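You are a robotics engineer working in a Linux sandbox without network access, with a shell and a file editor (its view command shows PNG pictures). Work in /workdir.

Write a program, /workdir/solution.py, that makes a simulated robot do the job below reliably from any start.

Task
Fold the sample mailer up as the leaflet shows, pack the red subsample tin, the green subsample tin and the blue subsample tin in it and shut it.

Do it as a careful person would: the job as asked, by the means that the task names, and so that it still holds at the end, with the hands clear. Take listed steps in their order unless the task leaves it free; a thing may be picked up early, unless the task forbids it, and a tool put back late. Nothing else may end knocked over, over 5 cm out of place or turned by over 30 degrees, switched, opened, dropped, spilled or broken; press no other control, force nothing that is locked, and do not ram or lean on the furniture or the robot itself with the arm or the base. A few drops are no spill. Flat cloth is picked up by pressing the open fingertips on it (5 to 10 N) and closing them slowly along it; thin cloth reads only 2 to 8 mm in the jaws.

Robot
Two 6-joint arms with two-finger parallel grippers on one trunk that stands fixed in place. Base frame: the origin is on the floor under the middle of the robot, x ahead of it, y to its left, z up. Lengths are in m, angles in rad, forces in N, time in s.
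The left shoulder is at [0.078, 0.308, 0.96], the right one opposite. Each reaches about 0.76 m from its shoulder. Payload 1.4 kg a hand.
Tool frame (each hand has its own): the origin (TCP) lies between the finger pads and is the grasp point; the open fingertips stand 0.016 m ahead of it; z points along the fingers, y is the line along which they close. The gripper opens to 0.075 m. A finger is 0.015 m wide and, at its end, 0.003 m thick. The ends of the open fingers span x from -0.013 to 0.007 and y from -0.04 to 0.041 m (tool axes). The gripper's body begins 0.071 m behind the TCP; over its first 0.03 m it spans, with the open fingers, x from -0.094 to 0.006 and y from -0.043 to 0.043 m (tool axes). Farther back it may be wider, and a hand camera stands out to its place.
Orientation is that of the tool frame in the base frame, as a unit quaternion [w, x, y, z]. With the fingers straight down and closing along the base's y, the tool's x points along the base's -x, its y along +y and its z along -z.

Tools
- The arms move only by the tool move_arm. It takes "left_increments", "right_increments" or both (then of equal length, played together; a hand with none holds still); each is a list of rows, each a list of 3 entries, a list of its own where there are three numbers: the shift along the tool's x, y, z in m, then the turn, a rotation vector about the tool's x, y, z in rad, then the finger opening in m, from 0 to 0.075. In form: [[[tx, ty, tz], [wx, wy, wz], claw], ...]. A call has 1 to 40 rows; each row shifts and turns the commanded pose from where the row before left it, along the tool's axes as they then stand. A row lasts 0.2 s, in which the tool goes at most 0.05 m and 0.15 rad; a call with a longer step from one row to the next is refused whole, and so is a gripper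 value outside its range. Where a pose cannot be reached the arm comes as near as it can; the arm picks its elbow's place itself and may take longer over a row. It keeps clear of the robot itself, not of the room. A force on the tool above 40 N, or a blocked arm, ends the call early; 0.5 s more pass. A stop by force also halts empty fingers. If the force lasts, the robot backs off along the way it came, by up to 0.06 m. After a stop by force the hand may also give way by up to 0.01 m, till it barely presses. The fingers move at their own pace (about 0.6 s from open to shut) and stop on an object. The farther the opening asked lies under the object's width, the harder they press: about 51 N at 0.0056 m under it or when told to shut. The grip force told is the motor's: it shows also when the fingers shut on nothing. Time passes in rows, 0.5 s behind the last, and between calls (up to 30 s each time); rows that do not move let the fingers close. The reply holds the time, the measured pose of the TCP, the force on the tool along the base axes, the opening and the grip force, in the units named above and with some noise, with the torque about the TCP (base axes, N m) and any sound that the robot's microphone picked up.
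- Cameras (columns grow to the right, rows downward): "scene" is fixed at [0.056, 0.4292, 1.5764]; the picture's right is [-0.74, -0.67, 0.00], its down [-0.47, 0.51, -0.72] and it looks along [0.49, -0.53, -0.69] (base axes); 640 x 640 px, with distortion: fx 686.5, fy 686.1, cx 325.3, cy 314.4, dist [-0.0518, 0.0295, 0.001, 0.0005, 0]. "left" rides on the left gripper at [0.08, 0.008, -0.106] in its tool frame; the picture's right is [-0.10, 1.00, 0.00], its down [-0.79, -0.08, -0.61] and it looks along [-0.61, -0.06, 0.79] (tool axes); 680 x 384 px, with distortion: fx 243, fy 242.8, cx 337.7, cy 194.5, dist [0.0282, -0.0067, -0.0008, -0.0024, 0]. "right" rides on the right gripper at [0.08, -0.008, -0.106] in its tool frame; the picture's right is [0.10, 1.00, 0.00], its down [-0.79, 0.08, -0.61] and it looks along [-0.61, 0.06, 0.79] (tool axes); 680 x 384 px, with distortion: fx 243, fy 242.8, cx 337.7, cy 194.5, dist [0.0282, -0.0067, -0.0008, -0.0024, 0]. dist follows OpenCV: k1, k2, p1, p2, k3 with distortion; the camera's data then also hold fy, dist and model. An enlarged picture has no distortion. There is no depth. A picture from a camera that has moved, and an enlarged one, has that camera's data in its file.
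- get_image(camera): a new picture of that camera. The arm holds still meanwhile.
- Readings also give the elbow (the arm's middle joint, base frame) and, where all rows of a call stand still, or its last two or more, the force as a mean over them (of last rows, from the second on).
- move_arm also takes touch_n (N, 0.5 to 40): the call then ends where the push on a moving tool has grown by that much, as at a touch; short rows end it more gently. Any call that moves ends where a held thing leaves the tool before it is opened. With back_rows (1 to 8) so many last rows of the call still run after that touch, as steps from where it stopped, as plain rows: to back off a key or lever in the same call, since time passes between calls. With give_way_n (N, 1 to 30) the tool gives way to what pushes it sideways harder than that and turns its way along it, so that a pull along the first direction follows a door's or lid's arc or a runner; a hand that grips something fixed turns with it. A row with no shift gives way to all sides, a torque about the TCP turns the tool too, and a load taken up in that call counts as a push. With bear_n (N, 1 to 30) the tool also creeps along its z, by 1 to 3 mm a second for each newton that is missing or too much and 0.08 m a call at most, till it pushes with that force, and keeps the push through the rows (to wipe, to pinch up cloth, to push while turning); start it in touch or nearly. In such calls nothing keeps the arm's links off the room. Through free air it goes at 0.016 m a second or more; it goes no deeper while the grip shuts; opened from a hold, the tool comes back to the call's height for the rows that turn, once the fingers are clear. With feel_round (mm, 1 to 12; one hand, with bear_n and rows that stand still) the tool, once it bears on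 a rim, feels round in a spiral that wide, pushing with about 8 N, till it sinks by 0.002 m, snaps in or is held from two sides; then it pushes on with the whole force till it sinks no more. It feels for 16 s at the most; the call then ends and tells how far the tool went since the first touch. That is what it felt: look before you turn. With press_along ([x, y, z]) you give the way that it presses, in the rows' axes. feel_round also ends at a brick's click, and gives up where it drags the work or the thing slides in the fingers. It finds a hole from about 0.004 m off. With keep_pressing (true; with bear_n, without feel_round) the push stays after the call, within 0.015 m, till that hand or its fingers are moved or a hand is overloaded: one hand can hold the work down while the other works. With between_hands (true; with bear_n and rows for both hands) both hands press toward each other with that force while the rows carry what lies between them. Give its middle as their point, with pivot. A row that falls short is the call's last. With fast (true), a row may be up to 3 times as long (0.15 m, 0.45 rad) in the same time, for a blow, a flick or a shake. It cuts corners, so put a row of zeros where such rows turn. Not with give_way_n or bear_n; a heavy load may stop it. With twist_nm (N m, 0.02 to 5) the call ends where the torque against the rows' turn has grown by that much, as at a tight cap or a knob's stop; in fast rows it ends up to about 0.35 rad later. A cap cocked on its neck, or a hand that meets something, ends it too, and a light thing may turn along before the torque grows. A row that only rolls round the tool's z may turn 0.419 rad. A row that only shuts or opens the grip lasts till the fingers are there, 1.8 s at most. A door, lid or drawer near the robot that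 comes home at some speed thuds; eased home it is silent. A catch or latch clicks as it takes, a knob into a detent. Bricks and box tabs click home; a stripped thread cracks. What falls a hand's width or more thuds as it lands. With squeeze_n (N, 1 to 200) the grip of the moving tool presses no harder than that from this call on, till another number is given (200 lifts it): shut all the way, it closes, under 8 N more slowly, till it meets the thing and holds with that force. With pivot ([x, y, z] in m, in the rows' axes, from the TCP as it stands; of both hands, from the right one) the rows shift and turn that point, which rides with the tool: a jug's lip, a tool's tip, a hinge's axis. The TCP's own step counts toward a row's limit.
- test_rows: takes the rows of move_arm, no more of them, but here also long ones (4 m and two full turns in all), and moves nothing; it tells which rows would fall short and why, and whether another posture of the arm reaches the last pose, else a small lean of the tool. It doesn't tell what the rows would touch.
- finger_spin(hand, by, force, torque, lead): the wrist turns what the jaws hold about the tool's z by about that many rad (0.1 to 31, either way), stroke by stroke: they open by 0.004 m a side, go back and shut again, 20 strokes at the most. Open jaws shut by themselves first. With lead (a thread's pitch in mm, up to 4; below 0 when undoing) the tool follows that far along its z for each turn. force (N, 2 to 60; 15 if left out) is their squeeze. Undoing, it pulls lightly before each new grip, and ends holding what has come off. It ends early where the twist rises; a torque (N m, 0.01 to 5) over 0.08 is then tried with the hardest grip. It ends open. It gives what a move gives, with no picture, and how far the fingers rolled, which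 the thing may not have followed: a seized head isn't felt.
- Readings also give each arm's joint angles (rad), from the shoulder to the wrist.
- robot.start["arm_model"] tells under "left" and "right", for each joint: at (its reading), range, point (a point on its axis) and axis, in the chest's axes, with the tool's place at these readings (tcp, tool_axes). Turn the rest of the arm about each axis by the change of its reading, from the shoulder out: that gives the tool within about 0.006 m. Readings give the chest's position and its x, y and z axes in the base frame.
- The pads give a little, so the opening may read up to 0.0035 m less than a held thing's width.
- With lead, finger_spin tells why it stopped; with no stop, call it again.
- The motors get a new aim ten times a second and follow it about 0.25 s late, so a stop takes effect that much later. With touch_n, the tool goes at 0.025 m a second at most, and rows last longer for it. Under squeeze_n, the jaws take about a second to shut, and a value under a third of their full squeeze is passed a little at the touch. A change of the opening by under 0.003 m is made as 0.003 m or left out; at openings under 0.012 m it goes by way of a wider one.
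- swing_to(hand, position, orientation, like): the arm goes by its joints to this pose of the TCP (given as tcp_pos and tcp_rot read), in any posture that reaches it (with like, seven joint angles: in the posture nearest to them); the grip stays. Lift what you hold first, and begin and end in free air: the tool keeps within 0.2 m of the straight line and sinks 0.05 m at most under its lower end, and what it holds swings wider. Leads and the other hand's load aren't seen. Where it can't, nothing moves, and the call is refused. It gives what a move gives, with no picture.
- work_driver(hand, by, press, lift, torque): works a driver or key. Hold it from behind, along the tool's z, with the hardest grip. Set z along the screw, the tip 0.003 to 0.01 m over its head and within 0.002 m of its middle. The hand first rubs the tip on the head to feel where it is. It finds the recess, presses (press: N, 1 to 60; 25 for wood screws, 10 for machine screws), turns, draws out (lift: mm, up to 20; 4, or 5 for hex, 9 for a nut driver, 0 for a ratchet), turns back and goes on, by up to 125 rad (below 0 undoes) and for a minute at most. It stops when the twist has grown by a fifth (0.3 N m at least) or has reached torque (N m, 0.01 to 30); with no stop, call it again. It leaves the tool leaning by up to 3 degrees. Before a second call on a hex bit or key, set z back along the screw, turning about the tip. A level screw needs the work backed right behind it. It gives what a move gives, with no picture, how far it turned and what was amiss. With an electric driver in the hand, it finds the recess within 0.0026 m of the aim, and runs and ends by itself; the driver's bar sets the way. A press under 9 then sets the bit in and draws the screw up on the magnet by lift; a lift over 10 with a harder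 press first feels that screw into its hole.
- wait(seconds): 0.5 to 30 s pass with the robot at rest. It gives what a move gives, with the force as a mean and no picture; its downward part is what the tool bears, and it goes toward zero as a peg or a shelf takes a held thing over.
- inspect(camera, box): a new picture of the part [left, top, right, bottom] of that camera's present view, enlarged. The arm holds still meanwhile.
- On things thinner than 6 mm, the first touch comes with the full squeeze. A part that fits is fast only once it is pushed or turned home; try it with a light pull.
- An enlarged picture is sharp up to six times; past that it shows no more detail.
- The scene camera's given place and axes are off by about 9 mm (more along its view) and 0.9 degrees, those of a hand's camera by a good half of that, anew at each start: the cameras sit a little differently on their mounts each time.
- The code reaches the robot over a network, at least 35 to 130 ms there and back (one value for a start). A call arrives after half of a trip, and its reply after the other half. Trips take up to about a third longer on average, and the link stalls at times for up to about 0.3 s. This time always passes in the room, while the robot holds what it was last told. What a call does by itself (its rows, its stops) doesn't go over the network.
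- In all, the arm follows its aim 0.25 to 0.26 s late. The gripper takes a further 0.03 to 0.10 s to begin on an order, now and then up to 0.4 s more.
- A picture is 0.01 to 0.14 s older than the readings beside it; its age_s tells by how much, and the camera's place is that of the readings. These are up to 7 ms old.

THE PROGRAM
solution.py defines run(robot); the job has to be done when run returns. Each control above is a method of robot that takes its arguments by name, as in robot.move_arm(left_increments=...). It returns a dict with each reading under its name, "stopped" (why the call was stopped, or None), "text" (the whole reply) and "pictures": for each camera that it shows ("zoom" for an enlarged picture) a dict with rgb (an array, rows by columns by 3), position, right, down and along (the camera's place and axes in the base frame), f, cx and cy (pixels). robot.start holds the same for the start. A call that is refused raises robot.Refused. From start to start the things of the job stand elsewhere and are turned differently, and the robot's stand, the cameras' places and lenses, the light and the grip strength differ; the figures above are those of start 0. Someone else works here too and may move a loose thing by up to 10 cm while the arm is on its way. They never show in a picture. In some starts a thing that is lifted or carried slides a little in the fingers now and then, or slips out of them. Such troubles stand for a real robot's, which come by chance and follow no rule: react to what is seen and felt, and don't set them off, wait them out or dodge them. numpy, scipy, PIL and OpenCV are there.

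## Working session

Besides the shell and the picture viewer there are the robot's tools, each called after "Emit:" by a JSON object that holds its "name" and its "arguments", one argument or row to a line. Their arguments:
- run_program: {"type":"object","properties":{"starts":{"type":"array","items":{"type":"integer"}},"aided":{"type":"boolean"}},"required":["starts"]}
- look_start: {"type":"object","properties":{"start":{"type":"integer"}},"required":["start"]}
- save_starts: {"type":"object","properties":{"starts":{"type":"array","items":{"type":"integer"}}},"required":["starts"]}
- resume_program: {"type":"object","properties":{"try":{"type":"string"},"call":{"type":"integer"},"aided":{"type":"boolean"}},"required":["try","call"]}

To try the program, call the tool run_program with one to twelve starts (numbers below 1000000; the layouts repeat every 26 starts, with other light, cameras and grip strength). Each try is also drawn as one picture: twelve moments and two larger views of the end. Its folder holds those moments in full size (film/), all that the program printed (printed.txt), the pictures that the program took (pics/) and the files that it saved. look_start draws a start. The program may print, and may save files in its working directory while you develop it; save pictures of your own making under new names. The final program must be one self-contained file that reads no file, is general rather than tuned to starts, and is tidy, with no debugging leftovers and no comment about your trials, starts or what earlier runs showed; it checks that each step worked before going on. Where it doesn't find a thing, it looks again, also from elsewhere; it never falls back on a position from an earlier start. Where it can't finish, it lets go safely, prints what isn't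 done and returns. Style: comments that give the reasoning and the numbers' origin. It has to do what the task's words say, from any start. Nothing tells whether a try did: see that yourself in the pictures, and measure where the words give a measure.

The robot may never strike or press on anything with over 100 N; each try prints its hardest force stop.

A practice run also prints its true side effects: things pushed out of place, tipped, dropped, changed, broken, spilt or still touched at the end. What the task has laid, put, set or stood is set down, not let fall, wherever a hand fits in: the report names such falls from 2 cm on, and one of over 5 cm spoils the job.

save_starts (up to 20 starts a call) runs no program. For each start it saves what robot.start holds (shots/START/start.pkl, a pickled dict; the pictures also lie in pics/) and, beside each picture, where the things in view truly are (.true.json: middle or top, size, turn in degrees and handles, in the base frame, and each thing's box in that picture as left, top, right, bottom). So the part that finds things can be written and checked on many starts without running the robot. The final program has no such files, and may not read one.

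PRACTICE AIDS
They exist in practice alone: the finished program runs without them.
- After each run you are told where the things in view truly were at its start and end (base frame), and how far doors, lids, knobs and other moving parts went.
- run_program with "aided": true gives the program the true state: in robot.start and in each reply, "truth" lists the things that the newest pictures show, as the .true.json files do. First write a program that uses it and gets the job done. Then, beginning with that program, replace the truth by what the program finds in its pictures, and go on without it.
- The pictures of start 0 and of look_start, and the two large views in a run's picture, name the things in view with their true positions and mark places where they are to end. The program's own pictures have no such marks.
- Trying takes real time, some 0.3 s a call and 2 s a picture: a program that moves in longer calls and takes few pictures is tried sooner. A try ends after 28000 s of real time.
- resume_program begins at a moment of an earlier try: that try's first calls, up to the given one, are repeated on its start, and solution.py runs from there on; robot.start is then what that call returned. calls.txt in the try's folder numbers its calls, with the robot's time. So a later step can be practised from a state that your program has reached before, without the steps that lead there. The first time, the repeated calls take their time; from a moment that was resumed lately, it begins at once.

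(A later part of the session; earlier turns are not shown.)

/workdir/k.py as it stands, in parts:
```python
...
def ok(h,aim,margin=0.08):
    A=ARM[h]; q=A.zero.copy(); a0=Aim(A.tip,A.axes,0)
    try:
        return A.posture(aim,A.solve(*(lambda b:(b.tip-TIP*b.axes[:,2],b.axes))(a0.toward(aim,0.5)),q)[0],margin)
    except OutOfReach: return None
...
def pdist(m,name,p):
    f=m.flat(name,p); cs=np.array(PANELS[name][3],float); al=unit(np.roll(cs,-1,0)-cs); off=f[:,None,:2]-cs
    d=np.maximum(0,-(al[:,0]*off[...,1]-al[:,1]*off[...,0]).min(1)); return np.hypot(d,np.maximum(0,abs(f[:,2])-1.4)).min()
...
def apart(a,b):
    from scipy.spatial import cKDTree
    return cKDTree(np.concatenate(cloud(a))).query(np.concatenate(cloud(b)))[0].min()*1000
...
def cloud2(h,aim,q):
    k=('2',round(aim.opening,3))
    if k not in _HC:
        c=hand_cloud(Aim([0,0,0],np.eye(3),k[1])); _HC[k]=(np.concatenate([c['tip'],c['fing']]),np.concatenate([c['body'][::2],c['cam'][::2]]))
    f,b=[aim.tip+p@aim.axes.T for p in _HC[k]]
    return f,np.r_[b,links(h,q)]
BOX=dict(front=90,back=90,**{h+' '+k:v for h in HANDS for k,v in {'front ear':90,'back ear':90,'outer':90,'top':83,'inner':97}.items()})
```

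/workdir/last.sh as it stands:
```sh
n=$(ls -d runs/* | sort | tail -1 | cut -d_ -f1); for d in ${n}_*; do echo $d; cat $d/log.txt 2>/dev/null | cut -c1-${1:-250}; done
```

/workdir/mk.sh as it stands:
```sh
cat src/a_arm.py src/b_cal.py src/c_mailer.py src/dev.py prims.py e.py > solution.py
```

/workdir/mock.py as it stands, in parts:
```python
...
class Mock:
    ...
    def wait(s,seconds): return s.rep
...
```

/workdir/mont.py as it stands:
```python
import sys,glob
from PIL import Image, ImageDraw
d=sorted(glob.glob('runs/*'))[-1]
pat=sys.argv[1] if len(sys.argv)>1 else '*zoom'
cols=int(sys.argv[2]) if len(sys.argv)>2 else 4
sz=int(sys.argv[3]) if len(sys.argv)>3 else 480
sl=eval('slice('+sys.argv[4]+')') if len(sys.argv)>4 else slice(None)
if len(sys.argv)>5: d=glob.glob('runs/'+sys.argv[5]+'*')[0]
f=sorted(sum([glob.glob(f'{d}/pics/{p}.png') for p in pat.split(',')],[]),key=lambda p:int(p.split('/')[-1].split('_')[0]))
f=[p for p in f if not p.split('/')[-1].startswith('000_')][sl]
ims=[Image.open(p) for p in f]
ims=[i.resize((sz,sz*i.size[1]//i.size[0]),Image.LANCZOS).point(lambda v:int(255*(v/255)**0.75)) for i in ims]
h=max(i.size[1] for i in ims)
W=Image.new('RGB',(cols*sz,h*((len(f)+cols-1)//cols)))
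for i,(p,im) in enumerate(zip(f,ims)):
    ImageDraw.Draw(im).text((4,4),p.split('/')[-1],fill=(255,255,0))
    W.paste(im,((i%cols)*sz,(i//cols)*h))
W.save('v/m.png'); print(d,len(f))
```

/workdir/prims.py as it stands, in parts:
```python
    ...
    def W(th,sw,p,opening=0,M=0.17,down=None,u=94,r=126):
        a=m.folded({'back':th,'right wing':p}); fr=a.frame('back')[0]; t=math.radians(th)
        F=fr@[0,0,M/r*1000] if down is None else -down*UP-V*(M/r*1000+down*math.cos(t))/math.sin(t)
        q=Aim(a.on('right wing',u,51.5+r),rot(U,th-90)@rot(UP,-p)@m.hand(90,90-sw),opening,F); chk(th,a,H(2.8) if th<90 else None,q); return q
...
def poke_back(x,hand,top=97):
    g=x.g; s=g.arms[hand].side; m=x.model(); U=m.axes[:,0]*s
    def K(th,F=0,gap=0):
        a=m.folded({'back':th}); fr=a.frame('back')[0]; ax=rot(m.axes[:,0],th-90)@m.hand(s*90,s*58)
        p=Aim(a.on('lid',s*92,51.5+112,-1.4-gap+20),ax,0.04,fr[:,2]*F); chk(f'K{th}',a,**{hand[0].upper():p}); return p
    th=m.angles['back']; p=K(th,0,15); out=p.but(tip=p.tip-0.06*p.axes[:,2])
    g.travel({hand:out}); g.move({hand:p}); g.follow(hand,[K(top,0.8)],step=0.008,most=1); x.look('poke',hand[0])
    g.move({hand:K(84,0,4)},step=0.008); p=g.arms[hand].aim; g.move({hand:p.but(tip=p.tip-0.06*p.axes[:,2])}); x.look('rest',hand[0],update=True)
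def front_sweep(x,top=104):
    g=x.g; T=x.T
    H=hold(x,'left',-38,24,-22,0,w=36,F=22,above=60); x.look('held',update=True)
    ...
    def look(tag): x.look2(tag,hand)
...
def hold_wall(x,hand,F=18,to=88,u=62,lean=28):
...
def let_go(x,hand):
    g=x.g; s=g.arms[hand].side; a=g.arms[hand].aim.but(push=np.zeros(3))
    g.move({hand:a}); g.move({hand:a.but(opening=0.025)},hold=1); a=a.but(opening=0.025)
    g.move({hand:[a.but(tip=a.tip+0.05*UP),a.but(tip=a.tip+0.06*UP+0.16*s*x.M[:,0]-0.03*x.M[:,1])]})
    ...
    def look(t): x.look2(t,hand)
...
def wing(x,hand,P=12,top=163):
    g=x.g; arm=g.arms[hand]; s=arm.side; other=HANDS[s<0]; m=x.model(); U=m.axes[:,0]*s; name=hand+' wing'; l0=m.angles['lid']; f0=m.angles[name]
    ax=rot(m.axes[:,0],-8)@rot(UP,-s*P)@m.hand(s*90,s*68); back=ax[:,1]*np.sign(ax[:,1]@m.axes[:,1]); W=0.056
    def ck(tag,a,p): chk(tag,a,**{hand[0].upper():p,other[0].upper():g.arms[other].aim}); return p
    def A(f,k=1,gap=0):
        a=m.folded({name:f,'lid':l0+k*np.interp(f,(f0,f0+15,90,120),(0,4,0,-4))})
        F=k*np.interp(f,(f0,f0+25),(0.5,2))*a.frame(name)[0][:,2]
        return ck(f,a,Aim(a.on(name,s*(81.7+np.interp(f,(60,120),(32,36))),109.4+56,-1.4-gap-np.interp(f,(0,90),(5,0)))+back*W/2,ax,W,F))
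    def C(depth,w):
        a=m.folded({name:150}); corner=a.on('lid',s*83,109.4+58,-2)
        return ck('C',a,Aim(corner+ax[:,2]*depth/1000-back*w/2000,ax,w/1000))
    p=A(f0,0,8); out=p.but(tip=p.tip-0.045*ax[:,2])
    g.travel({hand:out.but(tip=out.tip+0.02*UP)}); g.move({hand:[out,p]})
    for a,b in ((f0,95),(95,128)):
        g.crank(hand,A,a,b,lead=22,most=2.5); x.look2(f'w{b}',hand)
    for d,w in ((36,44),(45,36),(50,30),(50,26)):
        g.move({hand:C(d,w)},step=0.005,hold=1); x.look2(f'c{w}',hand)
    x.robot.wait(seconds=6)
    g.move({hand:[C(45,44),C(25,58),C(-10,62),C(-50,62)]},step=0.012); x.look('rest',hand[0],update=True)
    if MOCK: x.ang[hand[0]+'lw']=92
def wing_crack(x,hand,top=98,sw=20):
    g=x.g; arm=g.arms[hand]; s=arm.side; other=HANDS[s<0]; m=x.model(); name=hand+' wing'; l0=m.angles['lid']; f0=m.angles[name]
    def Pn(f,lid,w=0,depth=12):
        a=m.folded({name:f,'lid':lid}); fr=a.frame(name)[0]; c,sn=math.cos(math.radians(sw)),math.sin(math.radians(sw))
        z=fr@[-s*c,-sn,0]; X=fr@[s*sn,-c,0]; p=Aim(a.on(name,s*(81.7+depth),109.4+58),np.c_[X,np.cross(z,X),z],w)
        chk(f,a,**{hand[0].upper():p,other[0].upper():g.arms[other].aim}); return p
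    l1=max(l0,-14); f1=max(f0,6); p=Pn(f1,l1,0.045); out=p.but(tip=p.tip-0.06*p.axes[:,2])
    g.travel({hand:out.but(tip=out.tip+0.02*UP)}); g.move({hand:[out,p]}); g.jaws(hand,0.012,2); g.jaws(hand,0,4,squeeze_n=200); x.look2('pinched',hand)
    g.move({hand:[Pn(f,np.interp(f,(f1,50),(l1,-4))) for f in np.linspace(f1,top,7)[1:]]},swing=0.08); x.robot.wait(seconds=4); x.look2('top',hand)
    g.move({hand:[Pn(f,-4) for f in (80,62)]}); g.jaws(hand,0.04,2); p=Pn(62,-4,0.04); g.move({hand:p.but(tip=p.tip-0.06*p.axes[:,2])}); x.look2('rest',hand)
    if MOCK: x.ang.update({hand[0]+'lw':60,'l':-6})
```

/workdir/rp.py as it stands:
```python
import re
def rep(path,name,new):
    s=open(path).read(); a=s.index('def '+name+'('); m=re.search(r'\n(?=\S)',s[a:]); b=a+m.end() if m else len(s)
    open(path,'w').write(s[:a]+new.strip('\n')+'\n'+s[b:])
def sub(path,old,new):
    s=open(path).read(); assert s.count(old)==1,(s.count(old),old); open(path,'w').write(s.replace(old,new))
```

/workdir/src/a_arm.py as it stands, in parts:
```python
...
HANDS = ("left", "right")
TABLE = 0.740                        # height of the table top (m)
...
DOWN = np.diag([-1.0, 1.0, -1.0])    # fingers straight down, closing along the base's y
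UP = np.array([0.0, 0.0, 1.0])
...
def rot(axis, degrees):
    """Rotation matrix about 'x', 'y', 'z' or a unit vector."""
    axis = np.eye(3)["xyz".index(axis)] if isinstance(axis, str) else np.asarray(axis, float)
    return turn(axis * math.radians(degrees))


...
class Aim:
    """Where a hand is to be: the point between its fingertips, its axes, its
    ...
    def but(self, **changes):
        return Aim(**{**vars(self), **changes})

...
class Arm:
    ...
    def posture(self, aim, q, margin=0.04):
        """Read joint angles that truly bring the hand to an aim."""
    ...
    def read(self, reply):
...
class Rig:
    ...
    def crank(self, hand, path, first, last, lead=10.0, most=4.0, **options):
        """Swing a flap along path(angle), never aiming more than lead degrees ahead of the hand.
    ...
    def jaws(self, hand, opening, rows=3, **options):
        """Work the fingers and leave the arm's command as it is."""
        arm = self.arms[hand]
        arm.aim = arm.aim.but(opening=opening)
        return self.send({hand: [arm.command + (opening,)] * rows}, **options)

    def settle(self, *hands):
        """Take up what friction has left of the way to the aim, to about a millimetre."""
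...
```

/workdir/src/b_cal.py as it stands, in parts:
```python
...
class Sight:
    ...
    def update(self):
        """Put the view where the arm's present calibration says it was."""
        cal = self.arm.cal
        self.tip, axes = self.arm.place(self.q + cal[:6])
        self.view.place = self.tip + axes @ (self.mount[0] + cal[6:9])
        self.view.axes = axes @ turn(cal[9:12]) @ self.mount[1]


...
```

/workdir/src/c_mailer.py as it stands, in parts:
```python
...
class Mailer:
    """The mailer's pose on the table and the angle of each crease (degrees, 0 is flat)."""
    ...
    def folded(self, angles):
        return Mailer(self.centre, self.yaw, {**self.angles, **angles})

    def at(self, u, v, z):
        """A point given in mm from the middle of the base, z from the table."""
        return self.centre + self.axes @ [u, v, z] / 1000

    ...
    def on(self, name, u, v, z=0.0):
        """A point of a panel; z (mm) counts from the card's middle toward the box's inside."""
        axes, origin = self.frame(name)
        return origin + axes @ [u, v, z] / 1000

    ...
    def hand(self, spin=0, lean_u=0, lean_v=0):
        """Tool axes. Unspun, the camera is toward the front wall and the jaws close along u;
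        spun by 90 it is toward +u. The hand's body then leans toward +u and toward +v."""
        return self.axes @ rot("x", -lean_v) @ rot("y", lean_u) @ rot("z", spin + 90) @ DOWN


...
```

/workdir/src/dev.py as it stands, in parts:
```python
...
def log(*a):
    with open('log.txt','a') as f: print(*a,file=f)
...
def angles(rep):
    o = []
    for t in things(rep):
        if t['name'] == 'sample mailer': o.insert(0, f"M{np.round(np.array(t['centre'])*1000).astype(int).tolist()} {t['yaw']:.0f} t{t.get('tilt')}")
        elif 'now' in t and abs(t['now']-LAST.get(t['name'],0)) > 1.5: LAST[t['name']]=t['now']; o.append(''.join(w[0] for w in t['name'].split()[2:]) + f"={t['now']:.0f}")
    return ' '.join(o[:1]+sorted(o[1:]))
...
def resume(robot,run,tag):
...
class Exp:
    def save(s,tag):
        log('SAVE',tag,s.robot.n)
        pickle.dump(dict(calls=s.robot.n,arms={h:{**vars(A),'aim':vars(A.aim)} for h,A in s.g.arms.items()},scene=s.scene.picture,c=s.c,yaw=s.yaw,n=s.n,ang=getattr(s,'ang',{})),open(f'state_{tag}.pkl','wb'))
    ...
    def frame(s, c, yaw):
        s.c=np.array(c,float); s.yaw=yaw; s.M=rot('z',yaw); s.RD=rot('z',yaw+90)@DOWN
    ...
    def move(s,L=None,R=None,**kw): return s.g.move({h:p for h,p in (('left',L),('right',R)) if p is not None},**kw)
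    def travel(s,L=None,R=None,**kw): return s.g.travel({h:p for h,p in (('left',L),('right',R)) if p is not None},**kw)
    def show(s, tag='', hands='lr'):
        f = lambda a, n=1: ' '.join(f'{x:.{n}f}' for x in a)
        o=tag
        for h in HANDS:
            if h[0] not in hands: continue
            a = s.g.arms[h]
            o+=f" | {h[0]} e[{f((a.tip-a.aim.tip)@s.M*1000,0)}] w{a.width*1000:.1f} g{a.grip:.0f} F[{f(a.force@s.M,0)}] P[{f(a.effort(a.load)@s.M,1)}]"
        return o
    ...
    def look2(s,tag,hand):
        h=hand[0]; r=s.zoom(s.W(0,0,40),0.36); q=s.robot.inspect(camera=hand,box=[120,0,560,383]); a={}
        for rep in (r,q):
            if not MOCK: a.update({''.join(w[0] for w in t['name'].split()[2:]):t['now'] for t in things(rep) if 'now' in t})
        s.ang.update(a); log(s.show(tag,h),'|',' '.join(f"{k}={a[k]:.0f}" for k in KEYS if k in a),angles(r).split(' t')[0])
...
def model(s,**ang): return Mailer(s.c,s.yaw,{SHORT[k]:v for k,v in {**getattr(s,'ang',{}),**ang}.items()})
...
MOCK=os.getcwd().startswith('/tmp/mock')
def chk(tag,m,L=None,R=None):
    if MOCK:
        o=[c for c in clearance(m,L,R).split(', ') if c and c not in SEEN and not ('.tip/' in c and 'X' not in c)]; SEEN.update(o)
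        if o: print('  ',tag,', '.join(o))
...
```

Emit:
{"name": "resume_program", "arguments": {
  "try": "085_start15",
  "call": 438,
  "aided": true
}}

```text
start 15: the program ran to its end; ended at 633 s after 27 calls; force stops 0; side effects: mailer front is still touched; picture: runs/086_start15/film.png
truly, at the start (base frame, m): sample mailer middle [0.427, -0.042, 0.741], turned -97.0 degrees; subsample tin middle [0.498, 0.216, 0.749], turned -120.0 degrees; sample mailer inside top [0.431, -0.042, 0.743], turned -97.0 degrees; subsample tin middle [0.609, 0.157, 0.749], turned -179.0 degrees; subsample tin middle [0.563, -0.313, 0.749], turned -100.0 degrees; sample mailer left front ear middle [0.361, 0.079, 0.741], turned to -0.0 degrees (shut 90.0, open 0.0); sample mailer left inner wall middle [0.448, 0.144, 0.741], turned to -0.0 degrees (shut 90.0, open 0.0); sample mailer left wall top middle [0.445, 0.112, 0.741], turned to -0.0 degrees (shut 90.0, open 0.0); sample mailer left outer wall middle [0.441, 0.08, 0.741], turned to -0.0 degrees (shut 90.0, open 0.0); sample mailer right front ear middle [0.336, -0.144, 0.741], turned to -0.0 degrees (shut 90.0, open 0.0); sample mailer front wall middle [0.347, -0.032, 0.741], turned to 0.0 degrees (shut 90.0, open 0.0); sample mailer right outer wall middle [0.413, -0.163, 0.741], turned to -0.0 degrees (shut 90.0, open 0.0); sample mailer left back ear middle [0.518, 0.061, 0.741], turned to 0.0 degrees (shut 90.0, open 0.0); sample mailer right wall top middle [0.409, -0.195, 0.741], turned to -0.0 degrees (shut 90.0, open 0.0); sample mailer right inner wall middle [0.406, -0.227, 0.741], turned to -0.0 degrees (shut 90.0, open 0.0); sample mailer right back ear middle [0.493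, -0.162, 0.741], turned to 0.0 degrees (shut 90.0, open 0.0)
truly, at the end (base frame, m): sample mailer middle [0.441, -0.04, 0.742], turned -96.0 degrees; subsample tin middle [0.444, 0.006, 0.753], turned 155.0 degrees; sample mailer inside top [0.445, -0.04, 0.743], turned -96.0 degrees; subsample tin middle [0.442, -0.036, 0.753], turned 92.0 degrees; subsample tin middle [0.434, -0.088, 0.753], turned -15.0 degrees; sample mailer left front ear middle [0.421, 0.053, 0.769], turned to 89.4 degrees (shut 90.0, open 0.0); sample mailer left wall top middle [0.45, 0.05, 0.8], turned to 81.7 degrees (shut 90.0, open 0.0); sample mailer left inner wall middle [0.45, 0.046, 0.772], turned to 97.5 degrees (shut 90.0, open 0.0); sample mailer left outer wall middle [0.45, 0.053, 0.771], turned to 89.6 degrees (shut 90.0, open 0.0); sample mailer right lid wing middle [0.477, -0.122, 0.853], turned to 100.7 degrees (shut 90.0, open 0.0); sample mailer front wall middle [0.39, -0.035, 0.77], turned to 89.9 degrees (shut 90.0, open 0.0); sample mailer left back ear middle [0.479, 0.047, 0.769], turned to 89.4 degrees (shut 90.0, open 0.0); sample mailer right wall top middle [0.432, -0.13, 0.8], turned to 83.3 degrees (shut 90.0, open 0.0); sample mailer back wall middle [0.492, -0.045, 0.771], turned to 89.8 degrees (shut 90.0, open 0.0); sample mailer right back ear middle [0.461, -0.133, 0.769], turned to 89.4 degrees (shut 90.0, open 0.0); sample mailer right outer wall middle [0.432, -0.133, 0.771], turned to 89.5 degrees (shut 90.0, open 0.0)
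truly, parts that move: sample mailer left front ear turns from 90 (shut) to 0 (open) degrees: -0 at the start, -0 to 89.5 on the way, 89.4 at the end; sample mailer left inner wall turns from 90 (shut) to 0 (open) degrees: -0 at the start, -0 to 97.5 on the way, 97.5 at the end; sample mailer left wall top turns from 90 (shut) to 0 (open) degrees: -0 at the start, -0 to 81.7 on the way, 81.7 at the end; sample mailer left outer wall turns from 90 (shut) to 0 (open) degrees: -0 at the start, -0 to 89.6 on the way, 89.6 at the end; sample mailer right front ear turns from 90 (shut) to 0 (open) degrees: -0 at the start, -0 to -0 on the way, -0 at the end; sample mailer front wall turns from 90 (shut) to 0 (open) degrees: 0 at the start, 0 to 90.6 on the way, 89.9 at the end; sample mailer right outer wall turns from 90 (shut) to 0 (open) degrees: -0 at the start, -0 to 89.6 on the way, 89.5 at the end; sample mailer left back ear turns from 90 (shut) to 0 (open) degrees: 0 at the start, 0 to 89.5 on the way, 89.4 at the end
```

```bash
cd /workdir; sh last.sh; python3 mont.py '*zoom' 4 400 2,None,2
```

```text
runs/086_start15
w95 | r e[0 -0 4] w56.2 g0 F[2 5 -0] P[-2.0 2.0 -1.7] | l=-17 tf=-1 rlw=102 M[439, -42, 742] -97
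w128 | r e[1 3 2] w56.2 g0 F[3 -7 2] P[-2.0 1.4 -1.0] | l=-24 tf=-1 rlw=130 M[439, -42, 742] -97
c44 | r e[4 0 1] w42.6 g1 F[-0 5 -2] P[0.0 0.0 0.0] | l=-15 rlw=143 M[439, -42, 742] -97
c36 | r e[5 1 -0] w35.0 g1 F[4 -6 3] P[0.0 0.0 0.0] | l=-16 rlw=157 M[440, -41, 742] -97
c30 | r e[7 2 1] w28.3 g1 F[5 -6 3] P[0.0 0.0 0.0] | l=-16 rlw=165 M[441, -41, 742] -96
c26 | r e[5 1 1] w24.4 g1 F[1 -7 2] P[0.0 0.0 0.0] | l=-15 rlw=169 M[441, -40, 742] -96
rest | r e[1 1 1] w60.6 g0 F[-2 -1 -3] P[0.0 0.0 0.0] | M[441, -40, 742] -96 t0 rlw=101 row=90
end | r e[1 1 1] w60.6 g0 F[-2 -1 -3] P[0.0 0.0 0.0] | rlw=101 M[441, -40, 742] -96
SAVE q 465
runs/086_start15 7
```

```bash
cd /workdir; cat > s1.py <<'EOF'
exec(open('k.py').read())
print(np.degrees(ARM['right'].low).round(),np.degrees(ARM['right'].high).round())
def pinch(a,s,cam,psi,r=22,depth=15):
    fr=a.frame('tuck')[0]; c,n=math.cos(math.radians(psi)),math.sin(math.radians(psi))
    z=fr@[-s*c,n,0]; x=cam*fr@[s*n,c,0]
    return Aim(a.on('tuck',s*(76.7-depth),209.2+r),np.c_[x,np.cross(z,x),z],0)
path=[(-15,0),(-10,20),(-5,40),(0,60),(5,80),(12,104),(25,106),(40,106),(52,106),(64,106)]
def ok2(h,A):
    for j6 in (0,1.2,-1.2):
      for j5 in (0,0.9,-0.9):
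        q0=ok(h,Aim([0.4,-0.2*ARM[h].side,0.9],DOWN,0)); q0[5]=j6; q0[4]=j5; q0[3]=0
        try: return ARM[h].posture(A,q0,0.08)
        except OutOfReach: pass
for c,yaw in (([0.44,-0.04,0.74],-97),):
 m=Mailer(c,yaw,{**BOX,'left wing':97,'right wing':97})
 for h in HANDS:
  s=ARM[h].side; print(h,yaw)
  for cam in (1,-1):
   for psi in (-30,-15,0,15,30):
    o=[]
    for l,b in path:
      a=m.folded({'lid':l,'tuck':b}); A=pinch(a,s,cam,psi,r=30 if cam>0 else 16); q=ok2(h,A)
      if q is None: o.append('     -  '); continue
      F,B=cloud2(h,A,q); o.append(f"{min(min(pdist(a,n,np.r_[F,B]) for n in ('lid','front',h+' top')),(B[:,2].min()-TABLE)*1000):3.0f}/{math.degrees(q[5]):4.0f}")
    print(f'  {cam:2} {psi:3}',' '.join(o))
EOF
python3 s1.py
```

```text
[-148.  -88.    2.  -88.    2. -118.] [173. 118. 175.  88. 178. 118.]
left -97
   1 -30      -    19/ 101  18/ 100  19/  96  20/  91      -        -        -        -        -  
   1 -15  11/ 109  10/ 107  11/ 104  11/  98  13/  91      -        -        -        -        -  
   1   0      -        -        -        -        -        -        -        -        -        -  
   1  15      -        -        -        -        -        -     0/ -61   0/ -56   0/ -54   0/ -55
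   1  30      -        -        -        -        -        -        -     0/ -67   0/ -65   0/ -64
  -1 -30      -    10/ -69  10/ -73  10/ -79      -        -        -        -        -        -  
  -1 -15  10/ -62  10/ -64   9/ -70   9/ -78   9/ -88      -        -        -        -        -  
  -1   0      -        -        -        -     9/ -85      -        -        -        -        -  
  -1  15      -        -        -        -        -        -     1/ 109   1/ 113      -        -  
  -1  30      -        -        -        -        -        -        -     0/ 102   0/ 104   0/ 105
right -97
   1 -30  18/ 106  19/ 107  18/ 104  19/  99      -        -        -        -        -        -  
   1 -15      -        -    11/ 109  11/ 101  13/  92      -        -        -        -        -  
   1   0      -        -        -        -     5/  95   3/  64      -        -        -        -  
   1  15      -        -        -        -        -     0/ -52   0/ -42   0/ -39   0/ -39   0/ -42
   1  30      -        -        -        -        -        -     0/ -64   0/ -58   0/ -55   0/ -54
  -1 -30  11/ -63  10/ -63  10/ -68  10/ -76      -        -        -        -        -        -  
  -1 -15  10/ -52  10/ -56   9/ -64   9/ -75      -        -        -        -        -        -  
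  -1   0  10/  15  10/ -10   9/ -35      -        -        -        -        -        -        -  
  -1  15      -        -        -        -        -        -        -        -        -        -  
  -1  30      -        -        -        -        -        -     0/ 105   0/ 110   0/ 112   0/ 113
```

```bash
cd /workdir; python3 - <<'EOF'
from rp import *
sub('prims.py',"for d,w in ((36,44),(45,36),(50,30),(50,26)):\n        g.move({hand:C(d,w)},step=0.005,hold=1); x.look2(f'c{w}',hand)","g.move({hand:[C(36,44),C(45,36),C(48,31)]},step=0.005,hold=1); x.look2('clamp',hand)")
sub('prims.py',"x.look('rest',hand[0],update=True)\n    if MOCK: x.ang[hand[0]+'lw']=92","x.look('rest',hand[0],update=True); x.look2('rest',hand)\n    if MOCK: x.ang[hand[0]+'lw']=92")
sub('prims.py',"g.move({hand:p.but(tip=p.tip-0.06*p.axes[:,2])}); x.look2('rest',hand)\n    if MOCK: x.ang.update({hand[0]+'lw':60,'l':-6})","""g.move({hand:p.but(tip=p.tip-0.06*p.axes[:,2])})
    g.travel({hand:Pn(15,-10,0.056,75)}); x.look2('rest',hand)
    if MOCK: x.ang.update({hand[0]+'lw':52,'l':-16})""")
open('prims.py','a').write('''def tuck_crack(x,hand,top=92,lat=28,U=50):
    g=x.g; arm=g.arms[hand]; s=arm.side; other=HANDS[s<0]; m=x.model(); l0=m.angles['lid']; b0=m.angles['tuck']
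    def Pn(b,lid,w=0,r=22,off=0):
        a=m.folded({'tuck':b,'lid':lid}); p=Aim(a.on('tuck',s*U,209.2+r),rot(m.axes[:,0],b+lid+off)@m.hand(s*90,s*lat),w)
        chk(b,a,**{hand[0].upper():p,other[0].upper():g.arms[other].aim}); return p
    off=max(0,4-b0-l0); p=Pn(b0,l0,0.05,off=off); out=Pn(b0,l0,0.05,72,off)
    g.travel({hand:out.but(tip=out.tip+0.06*s*m.axes[:,0])}); g.move({hand:[out,p]}); g.move({hand:Pn(b0+off,l0,0.012)}); g.jaws(hand,0,4,squeeze_n=200); x.look2('pinched',hand)
    g.move({hand:[Pn(b,l0) for b in np.linspace(b0+off,top,7)[1:]]},swing=0.08); x.robot.wait(seconds=4); x.look2('top',hand)
    g.move({hand:[Pn(b,l0) for b in (top-20,top-42)]}); g.jaws(hand,0.04,2); g.move({hand:Pn(top-42,l0,0.04,80)}); x.look2('rest',hand)
    if MOCK: x.ang['tf']=50
''')
EOF
cat > e.py <<'EOF'
def run(robot):
    x=resume(robot,'086','q'); x.ang.update(l=-15); let_go(x,'left'); x.look('free',update=True); hold_wall(x,'right',to=90); wing_crack(x,'left'); wing(x,'left'); x.save('r')
    tuck_crack(x,'left'); x.save('s')
EOF
sh mk.sh; python3 mock.py 15 | grep -v '^   C' | cut -c1-200
```

```text
   H89.9 R.fing/right top 5, R.fing/right inner 4
   H89.9 R.tip/front X9, R.fing/front X10
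   21.333333333333336 L.tip/left wing X9, L.fing/left wing X12
   52.0 L.tip/left wing X0
   58.0 L.tip/left wing X1
   147.0 L.tip/left wing X28
   149.0 L.tip/left wing X27
15 call 24 the left hand cannot reach [0.552 0.059 0.964] [3]
```

```bash
cd /workdir; cat > s1.py <<'EOF'
exec(open('k.py').read())
for c,yaw in (([0.44,-0.04,0.74],-97),([0.41,-0.02,0.74],-90)):
 m=Mailer(c,yaw,{**BOX,'left wing':97,'right wing':97,'lid':-16})
 for h in HANDS:
  s=ARM[h].side; print(h,yaw)
  H=Aim(m.on('front',-s*62,-86.5),m.hand(-s*90,-s*28),0)
  for lat in (10,20,30,45):
    o=[]
    for b,r,off in [(0,60,10),(0,60,20),(0,60,30),(0,22,10),(0,22,20),(0,22,30),(40,22,0),(60,22,0),(80,22,0),(90,22,0),(100,22,0),(110,22,0)]:
      a=m.folded({'tuck':b}); A=Aim(a.on('tuck',s*50,209.2+r),rot(m.axes[:,0],b-16+off)@m.hand(s*90,s*lat),0); q=ok(h,A)
      o.append('   -' if q is None else f'{apart(A,H):4.0f}')
    print(f'  {lat:3}',' '.join(o))
EOF
python3 s1.py
```

```text
left -97
   10    -    -    -    -    -    -   29    8    2    1    1    -
   20    -    -    -    -    -   62   42   19    6    1    1    -
   30    -    -   96    -    -   76   57   35   22   12    5    -
   45    -    -  120    -  112  100   83   62   49   37   30    -
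right -97
   10    -    -   70    -    -   50   30    8    2    1    1    -
   20    -    -   84    -   76   64   44   21    8    2    1    -
   30    -  111   98  104   91   78   60   37   25   15    -    -
   45  134  134  122  115  114  102   85   63   51   40    -    -
left -90
   10    -    -   69    -    -   49   29    8    2    1    1    -
   20    -    -   82    -   74   62   42   19    6    1    1    -
   30    -  109   96    -   89   76   57   35   22   12    -    -
   45  134  132  120  115  112  100   83   62   49   37    -    -
right -90
   10    -    -   70    -   63   50   30    8    2    1    1    -
   20    -    -   84    -   76   64   44   21    8    2    -    -
   30    -  111   98  104   91   78   60   37   25   15    -    -
   45  134  134  122  115  114  102   85   63   51   40    -    -
```

```bash
cd /workdir; python3 - <<'EOF'
from rp import *
sub('prims.py',"def tuck_crack(x,hand,top=92,lat=28,U=50)","def tuck_crack(x,hand,top=96,lat=50,U=45)")
sub('prims.py',"off=max(0,4-b0-l0); p=Pn(b0,l0,0.05,off=off); out=Pn(b0,l0,0.05,72,off)\n    g.travel({hand:out.but(tip=out.tip+0.06*s*m.axes[:,0])})","off=max(0,6-b0-l0); p=Pn(b0,l0,0.056,off=off); out=p.but(tip=p.tip-0.065*p.axes[:,2])\n    g.travel({hand:out.but(tip=out.tip+0.03*s*m.axes[:,0])})")
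sub('prims.py',"g.move({hand:Pn(top-42,l0,0.04,80)})","p=Pn(top-42,l0,0.04); g.move({hand:p.but(tip=p.tip-0.07*p.axes[:,2])})")
EOF
sh mk.sh; python3 mock.py 15 | grep -v '^   C' | cut -c1-200
```

```text
   H89.9 R.fing/right top 5, R.fing/right inner 4
   H89.9 R.tip/front X9, R.fing/front X10
   21.333333333333336 L.tip/left wing X9, L.fing/left wing X12
   52.0 L.tip/left wing X0
   58.0 L.tip/left wing X1
   147.0 L.tip/left wing X28
   149.0 L.tip/left wing X27
   34.333333333333336 L.tip/tuck X9, L.fing/tuck X11
   96.0 L.fing/left wing 2
15 ok 32 56
```

Emit:
{"name": "resume_program", "arguments": {
  "try": "086_start15",
  "call": 465,
  "aided": true
}}

```text
start 15: the program crashed; ended at 697 s after 50 calls; force stops 0; side effects: mailer front is still touched; mailer flap is still touched; picture: runs/087_start15/film.png
truly, at the start (base frame, m): sample mailer middle [0.427, -0.042, 0.741], turned -97.0 degrees; subsample tin middle [0.498, 0.216, 0.749], turned -120.0 degrees; sample mailer inside top [0.431, -0.042, 0.743], turned -97.0 degrees; subsample tin middle [0.609, 0.157, 0.749], turned -179.0 degrees; subsample tin middle [0.563, -0.313, 0.749], turned -100.0 degrees; sample mailer left front ear middle [0.361, 0.079, 0.741], turned to -0.0 degrees (shut 90.0, open 0.0); sample mailer left inner wall middle [0.448, 0.144, 0.741], turned to -0.0 degrees (shut 90.0, open 0.0); sample mailer left wall top middle [0.445, 0.112, 0.741], turned to -0.0 degrees (shut 90.0, open 0.0); sample mailer left outer wall middle [0.441, 0.08, 0.741], turned to -0.0 degrees (shut 90.0, open 0.0); sample mailer right front ear middle [0.336, -0.144, 0.741], turned to -0.0 degrees (shut 90.0, open 0.0); sample mailer front wall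 middle [0.347, -0.032, 0.741], turned to 0.0 degrees (shut 90.0, open 0.0); sample mailer right outer wall middle [0.413, -0.163, 0.741], turned to -0.0 degrees (shut 90.0, open 0.0); sample mailer left back ear middle [0.518, 0.061, 0.741], turned to 0.0 degrees (shut 90.0, open 0.0); sample mailer right wall top middle [0.409, -0.195, 0.741], turned to -0.0 degrees (shut 90.0, open 0.0); sample mailer right inner wall middle [0.406, -0.227, 0.741], turned to -0.0 degrees (shut 90.0, open 0.0); sample mailer right back ear middle [0.493, -0.162, 0.741], turned to 0.0 degrees (shut 90.0, open 0.0)
truly, at the end (base frame, m): sample mailer middle [0.434, -0.044, 0.741], turned -96.0 degrees; subsample tin middle [0.438, 0.002, 0.752], turned 155.0 degrees; sample mailer inside top [0.438, -0.044, 0.743], turned -96.0 degrees; subsample tin middle [0.435, -0.04, 0.752], turned 91.0 degrees; subsample tin middle [0.426, -0.091, 0.752], turned -17.0 degrees; sample mailer right front ear middle [0.396, -0.13, 0.769], turned to 89.5 degrees (shut 90.0, open 0.0); sample mailer right wall top middle [0.424, -0.133, 0.8], turned to 83.3 degrees (shut 90.0, open 0.0); sample mailer right inner wall middle [0.425, -0.13, 0.772], turned to 96.0 degrees (shut 90.0, open 0.0); sample mailer right outer wall middle [0.424, -0.137, 0.771], turned to 89.6 degrees (shut 90.0, open 0.0); sample mailer tuck flap middle [0.496, -0.051, 0.924], turned to 12.6 degrees (shut 90.0, open 0.0); sample mailer front wall middle [0.384, -0.038, 0.77], turned to 91.2 degrees (shut 90.0, open 0.0); sample mailer right back ear middle [0.453, -0.136, 0.769], turned to 89.4 degrees (shut 90.0, open 0.0); sample mailer left lid wing middle [0.485, 0.045, 0.852], turned to 54.6 degrees (shut 90.0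, open 0.0); sample mailer lid middle [0.492, -0.05, 0.849], turned to -8.3 degrees (shut 90.0, open 0.0); sample mailer right lid wing middle [0.463, -0.126, 0.852], turned to 100.5 degrees (shut 90.0, open 0.0); sample mailer back wall middle [0.485, -0.049, 0.771], turned to 90.4 degrees (shut 90.0, open 0.0)
truly, parts that move: sample mailer left front ear turns from 90 (shut) to 0 (open) degrees: -0 at the start, -0 to 89.5 on the way, 89.5 at the end; sample mailer left inner wall turns from 90 (shut) to 0 (open) degrees: -0 at the start, -0 to 97.7 on the way, 97.7 at the end; sample mailer left wall top turns from 90 (shut) to 0 (open) degrees: -0 at the start, -0 to 81.7 on the way, 81.5 at the end; sample mailer left outer wall turns from 90 (shut) to 0 (open) degrees: -0 at the start, -0 to 89.6 on the way, 89.6 at the end; sample mailer right front ear turns from 90 (shut) to 0 (open) degrees: -0 at the start, -0 to 89.5 on the way, 89.5 at the end; sample mailer front wall turns from 90 (shut) to 0 (open) degrees: 0 at the start, 0 to 91.3 on the way, 91.2 at the end; sample mailer right outer wall turns from 90 (shut) to 0 (open) degrees: -0 at the start, -0 to 89.6 on the way, 89.6 at the end; sample mailer left back ear turns from 90 (shut) to 0 (open) degrees: 0 at the start, 0 to 89.5 on the way, 89.5 at the end
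Traceback (most recent call last):
  File "solution.py", line 1110, in run
    tuck_crack(x,'left'); x.save('s')
    ~~~~~~~~~~^^^^^^^^^^
  File "solution.py", line 1105, in tuck_crack
    g.move({hand:[Pn(b,l0) for b in np.linspace(b0+off,top,7)[1:]]},swing=0.08); x.robot.wait(seconds=4); x.look2('top',hand)
    ~~~~~~^^^^^^^^^^^^^^^^^^^^^^^^^^^^^^^^^^^^^^^^^^^^^^^^^^^^^^^^^^^^^^^^^^^^^
  File "solution.py", line 288, in move
    poses[hand].append(self.arms[hand].command_for(aim) + (aim.opening,))
                       ~~~~~~~~~~~~~~~~~~~~~~~~~~~^^^^^
  File "solution.py", line 189, in command_for
    q = self.posture(aim, self.q)
  File "solution.py", line 157, in posture
    raise OutOfReach(f"the {self.hand} hand cannot reach {np.round(aim.tip, 3)}")
<run_path>.OutOfReach: the left hand cannot reach [ 0.485 -0.004  0.899]
```

```bash
cd /workdir; sh last.sh; python3 mont.py '*zoom' 4 400 -8,None
```

```text
runs/087_start15
free | l e[-4 -2 1] w24.4 g0 F[0 5 0] P[0.0 0.0 0.0] | r e[1 0 1] w60.6 g0 F[-1 -1 -3] P[0.0 0.0 0.0] | M[439, -43, 741] -96 t0 bw=90 l=-14 lfe=89 low=90 lwt=82 rbe=89 riw=96 rlw=101 row=90 rwt=83
pinch | r e[2 -4 2] w2.6 g54 F[-1 -1 24] P[-0.0 -0.0 -18.0] | M[434, -45, 742] -97 t0 fw=91 liw=98
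pinched | l e[2 0 -2] w2.1 g54 F[1 7 -0] P[0.0 0.0 0.0] | l=-14 rlw=100 llw=6 M[434, -45, 742] -97
top | l e[-1 -1 -2] w2.1 g54 F[-4 -2 0] P[0.0 0.0 0.0] | l=-5 llw=97 M[433, -43, 742] -96
rest | l e[-4 5 -2] w56.2 g0 F[1 -6 1] P[0.0 0.0 0.0] | rlw=100 llw=55 M[433, -43, 742] -96
w95 | l e[4 -2 4] w56.2 g0 F[-1 4 -1] P[1.3 2.5 -0.7] | l=-15 llw=55 M[433, -43, 742] -96
w128 | l e[4 4 3] w56.2 g0 F[-2 -7 1] P[1.2 3.3 -0.6] | l=-15 tf=-0 rlw=100 llw=55 M[433, -43, 742] -96
clamp | l e[-3 3 3] w31.3 g0 F[-5 -6 2] P[0.0 0.0 0.0] | l=-11 tf=-0 llw=59 M[434, -43, 742] -96
rest | l e[-2 4 1] w60.8 g0 F[1 0 -4] P[0.0 0.0 0.0] | M[434, -44, 742] -96 t0 llw=55
rest | l e[-2 4 1] w60.8 g0 F[1 0 -4] P[0.0 0.0 0.0] | rlw=100 llw=55 M[434, -44, 742] -96
SAVE r 509
pinched | l e[-2 -2 -2] w2.2 g54 F[1 9 0] P[0.0 0.0 0.0] | l=-8 tf=13 rlw=100 llw=55 M[434, -44, 741] -96
runs/087_start15 8
```

View /workdir/v/m.png

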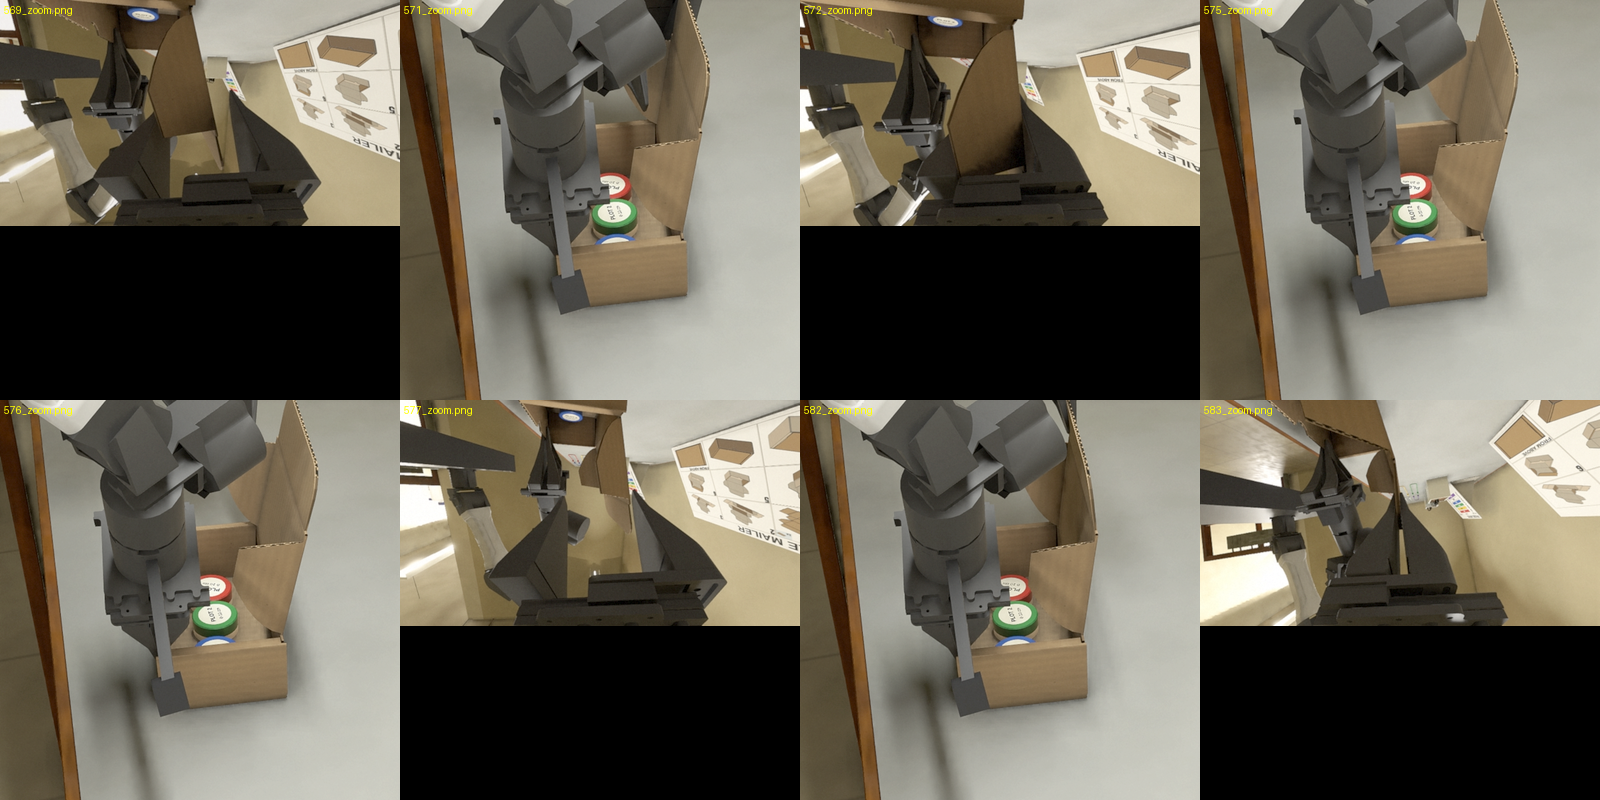

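```bash
cd /workdir; python3 - <<'EOF'
from rp import *
sub('prims.py',"g.travel({hand:Pn(15,-10,0.056,75)}); x.look2('rest',hand)","g.travel({hand:Pn(15,-10,0.056,75)}); x.ang['l']=l0-1; x.look2('rest',hand)")
sub('prims.py',"[Pn(b,l0) for b in np.linspace(b0+off,top,7)[1:]]","[Pn(b,min(l0,76-b)) for b in np.linspace(b0+off,top,7)[1:]]")
sub('prims.py',"x.look('rest',hand[0],update=True); x.look2('rest',hand)","x.look('rest',hand[0],update=True); x.ang['l']=l0; x.look2('rest',hand)")
EOF
sh mk.sh; python3 mock.py 15 | tail -1
```

```text
15 ok 32 55
```

Emit:
{"name": "resume_program", "arguments": {
  "try": "086_start15",
  "call": 465,
  "aided": true
}}

```text
start 15: the program ran to its end; ended at 713 s after 60 calls; force stops 0; side effects: mailer front is still touched; picture: runs/088_start15/film.png
truly, at the start (base frame, m): sample mailer middle [0.427, -0.042, 0.741], turned -97.0 degrees; subsample tin middle [0.498, 0.216, 0.749], turned -120.0 degrees; sample mailer inside top [0.431, -0.042, 0.743], turned -97.0 degrees; subsample tin middle [0.609, 0.157, 0.749], turned -179.0 degrees; subsample tin middle [0.563, -0.313, 0.749], turned -100.0 degrees; sample mailer left front ear middle [0.361, 0.079, 0.741], turned to -0.0 degrees (shut 90.0, open 0.0); sample mailer left inner wall middle [0.448, 0.144, 0.741], turned to -0.0 degrees (shut 90.0, open 0.0); sample mailer left wall top middle [0.445, 0.112, 0.741], turned to -0.0 degrees (shut 90.0, open 0.0); sample mailer left outer wall middle [0.441, 0.08, 0.741], turned to -0.0 degrees (shut 90.0, open 0.0); sample mailer right front ear middle [0.336, -0.144, 0.741], turned to -0.0 degrees (shut 90.0, open 0.0); sample mailer front wall middle [0.347, -0.032, 0.741],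 turned to 0.0 degrees (shut 90.0, open 0.0); sample mailer right outer wall middle [0.413, -0.163, 0.741], turned to -0.0 degrees (shut 90.0, open 0.0); sample mailer left back ear middle [0.518, 0.061, 0.741], turned to 0.0 degrees (shut 90.0, open 0.0); sample mailer right wall top middle [0.409, -0.195, 0.741], turned to -0.0 degrees (shut 90.0, open 0.0); sample mailer right inner wall middle [0.406, -0.227, 0.741], turned to -0.0 degrees (shut 90.0, open 0.0); sample mailer right back ear middle [0.493, -0.162, 0.741], turned to 0.0 degrees (shut 90.0, open 0.0)
truly, at the end (base frame, m): sample mailer middle [0.438, -0.045, 0.742], turned -97.0 degrees; subsample tin middle [0.443, 0.001, 0.753], turned 154.0 degrees; sample mailer inside top [0.442, -0.046, 0.743], turned -97.0 degrees; subsample tin middle [0.439, -0.041, 0.753], turned 90.0 degrees; subsample tin middle [0.43, -0.092, 0.752], turned -17.0 degrees; sample mailer right front ear middle [0.399, -0.131, 0.769], turned to 89.5 degrees (shut 90.0, open 0.0); sample mailer right wall top middle [0.427, -0.135, 0.8], turned to 83.3 degrees (shut 90.0, open 0.0); sample mailer right inner wall middle [0.427, -0.131, 0.772], turned to 95.9 degrees (shut 90.0, open 0.0); sample mailer right outer wall middle [0.427, -0.138, 0.771], turned to 89.6 degrees (shut 90.0, open 0.0); sample mailer front wall middle [0.388, -0.039, 0.77], turned to 91.1 degrees (shut 90.0, open 0.0); sample mailer right back ear middle [0.456, -0.138, 0.769], turned to 89.4 degrees (shut 90.0, open 0.0); sample mailer right lid wing middle [0.472, -0.128, 0.853], turned to 100.5 degrees (shut 90.0, open 0.0); sample mailer left lid wing middle [0.491, 0.029, 0.853], turned to 95.3 degrees (shut 90.0, open 0.0); sample mailer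 back wall middle [0.489, -0.051, 0.771], turned to 89.7 degrees (shut 90.0, open 0.0); sample mailer tuck flap middle [0.498, -0.052, 0.916], turned to 52.2 degrees (shut 90.0, open 0.0); sample mailer lid middle [0.502, -0.053, 0.848], turned to -13.8 degrees (shut 90.0, open 0.0)
truly, parts that move: sample mailer left front ear turns from 90 (shut) to 0 (open) degrees: -0 at the start, -0 to 89.5 on the way, 89.5 at the end; sample mailer left inner wall turns from 90 (shut) to 0 (open) degrees: -0 at the start, -0 to 97.6 on the way, 97.6 at the end; sample mailer left wall top turns from 90 (shut) to 0 (open) degrees: -0 at the start, -0 to 81.7 on the way, 81.5 at the end; sample mailer left outer wall turns from 90 (shut) to 0 (open) degrees: -0 at the start, -0 to 89.6 on the way, 89.6 at the end; sample mailer right front ear turns from 90 (shut) to 0 (open) degrees: -0 at the start, -0 to 89.5 on the way, 89.5 at the end; sample mailer front wall turns from 90 (shut) to 0 (open) degrees: 0 at the start, 0 to 91.3 on the way, 91.1 at the end; sample mailer right outer wall turns from 90 (shut) to 0 (open) degrees: -0 at the start, -0 to 89.6 on the way, 89.6 at the end; sample mailer left back ear turns from 90 (shut) to 0 (open) degrees: 0 at the start, 0 to 89.5 on the way, 89.5 at the end
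```

```bash
cd /workdir; sh last.sh | tail -11; python3 mont.py '*zoom' 4 400 -4,None
```

```text
rest | l e[-3 4 -0] w56.2 g0 F[1 -7 1] P[0.0 0.0 0.0] | rlw=100 llw=55 M[436, -44, 742] -96
w95 | l e[1 -0 3] w56.2 g0 F[-1 3 -1] P[1.6 1.4 -1.3] | l=-16 tf=-0 rlw=100 llw=100 M[436, -44, 742] -96
w128 | l e[-2 3 -0] w56.2 g0 F[-2 -8 1] P[0.7 2.8 -0.4] | l=-22 tf=-0 llw=125 M[437, -44, 741] -97
clamp | l e[-4 1 1] w30.8 g0 F[-3 -7 2] P[0.0 0.0 0.0] | l=-14 tf=-0 llw=161 M[437, -45, 741] -97
rest | l e[-3 3 1] w62.4 g0 F[1 -1 -4] P[0.0 0.0 0.0] | M[438, -45, 742] -97 t0 llw=95
rest | l e[-3 3 1] w62.4 g0 F[1 -1 -4] P[0.0 0.0 0.0] | rlw=100 llw=95 M[438, -45, 742] -97
SAVE r 510
pinched | l e[-2 -5 0] w2.2 g54 F[-1 8 3] P[0.0 0.0 0.0] | l=-11 tf=16 rlw=100 llw=95 M[438, -45, 741] -97
top | l e[-1 -3 -2] w2.1 g54 F[-0 0 4] P[0.0 0.0 0.0] | l=-18 tf=94 rlw=100 llw=95 M[438, -45, 741] -97
rest | l e[-2 3 8] w40.0 g0 F[2 5 -0] P[0.0 0.0 0.0] | l=-14 tf=52 rlw=100 llw=95 M[438, -45, 742] -97
SAVE s 525
runs/088_start15 4
```

```bash
cd /workdir; python3 - <<'EOF'
from rp import *
open('prims.py','a').write('''def shut(x,hand,B=110,r=30,U=35,lat=8):
    g=x.g; arm=g.arms[hand]; s=arm.side; other=HANDS[s<0]; m=x.model(); l0=m.angles['lid']; b0=m.angles['tuck']
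    def look(t): x.look2(t,other); log('      ',x.show('',hand[0]))
    def axes(th): return rot(m.axes[:,0],th)@m.hand(s*90,s*lat)
    def K(l,b,th,w=None,k=1,gap=0):
        a=m.folded({'lid':l,'tuck':b}); ax=axes(th); back=ax[:,1]*np.sign(ax[:,1]@m.axes[:,1]); p=a.on('tuck',s*U,209.2+r,-1.4-gap)
        if w is None: n=a.frame('lid')[0][:,2]; w=(a.on('lid',0,200,-1.4)-p)@n/(back@n)
        F=k*min(4,0.13/max((m.at(0,51.5,0)-p)@m.axes[:,1],0.01))
        q=Aim(p+back*w/2,ax,w,-F*UP); chk(f'K{l}',a,**{hand[0].upper():q,other[0].upper():g.arms[other].aim}); return q
    def A(b):
        return K(np.interp(b,(b0,80,100,B),(l0,-3,5,10)),b,np.interp(b,(b0,B),(14,4)),0.046,np.interp(b,(b0,b0+35),(0.1,1)))
    p=K(l0,b0,14,0.046,0,8); g.travel({hand:p.but(tip=p.tip+0.03*UP)}); g.move({hand:p}); g.settle(hand)
    g.crank(hand,A,b0,B,lead=14,most=2); look('bent')
    g.move({hand:K(10,B,4)},hold=2,leaning=True); look('pinch'); x.save('t')
    for a,b in ((10,30),(30,48),(48,58),(58,68)):
        g.crank(hand,lambda l:K(l,B-max(0,l-60)*0.9,l-6),a,b,lead=7,most=2); look(str(b))
    x.save('u')
    def D(l,th,w,F,d=78):
        a=m.folded({'lid':l}); ax=axes(th); back=ax[:,1]*np.sign(ax[:,1]@m.axes[:,1])
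        return Aim(a.on('lid',s*U,109.4+d,-1.4)-back*w/2,ax,w,-F*UP)
    g.move({hand:[D(68,45,0.042,2.5),D(69,20,0.046,3),D(70,5,0.048,3)]},step=0.006); look('up')
    g.move({hand:[D(80,5,0.048,4),D(90,5,0.048,6),D(92,5,0.048,8)]},step=0.005); look('down'); x.robot.wait(seconds=12)
    p=D(90,5,0.048,0); g.move({hand:[p,p.but(tip=p.tip+0.01*UP),p.but(tip=p.tip+0.06*UP)]},step=0.01); look('free'); x.robot.wait(seconds=10); look('later')
''')
EOF
cat > e.py <<'EOF'
def run(robot):
    x=resume(robot,'088','s'); let_go(x,'right'); x.travel(R=Aim(x.W(190,-20,45),x.model().hand(90,22),0.075)); x.look('free',update=True); x.save('s2'); shut(x,'left'); x.save('v')
EOF
sh mk.sh; python3 mock.py 15 | cut -c1-200
```

```text
15 call 4 the left hand cannot reach [ 0.529 -0.021  0.961] [2]
```

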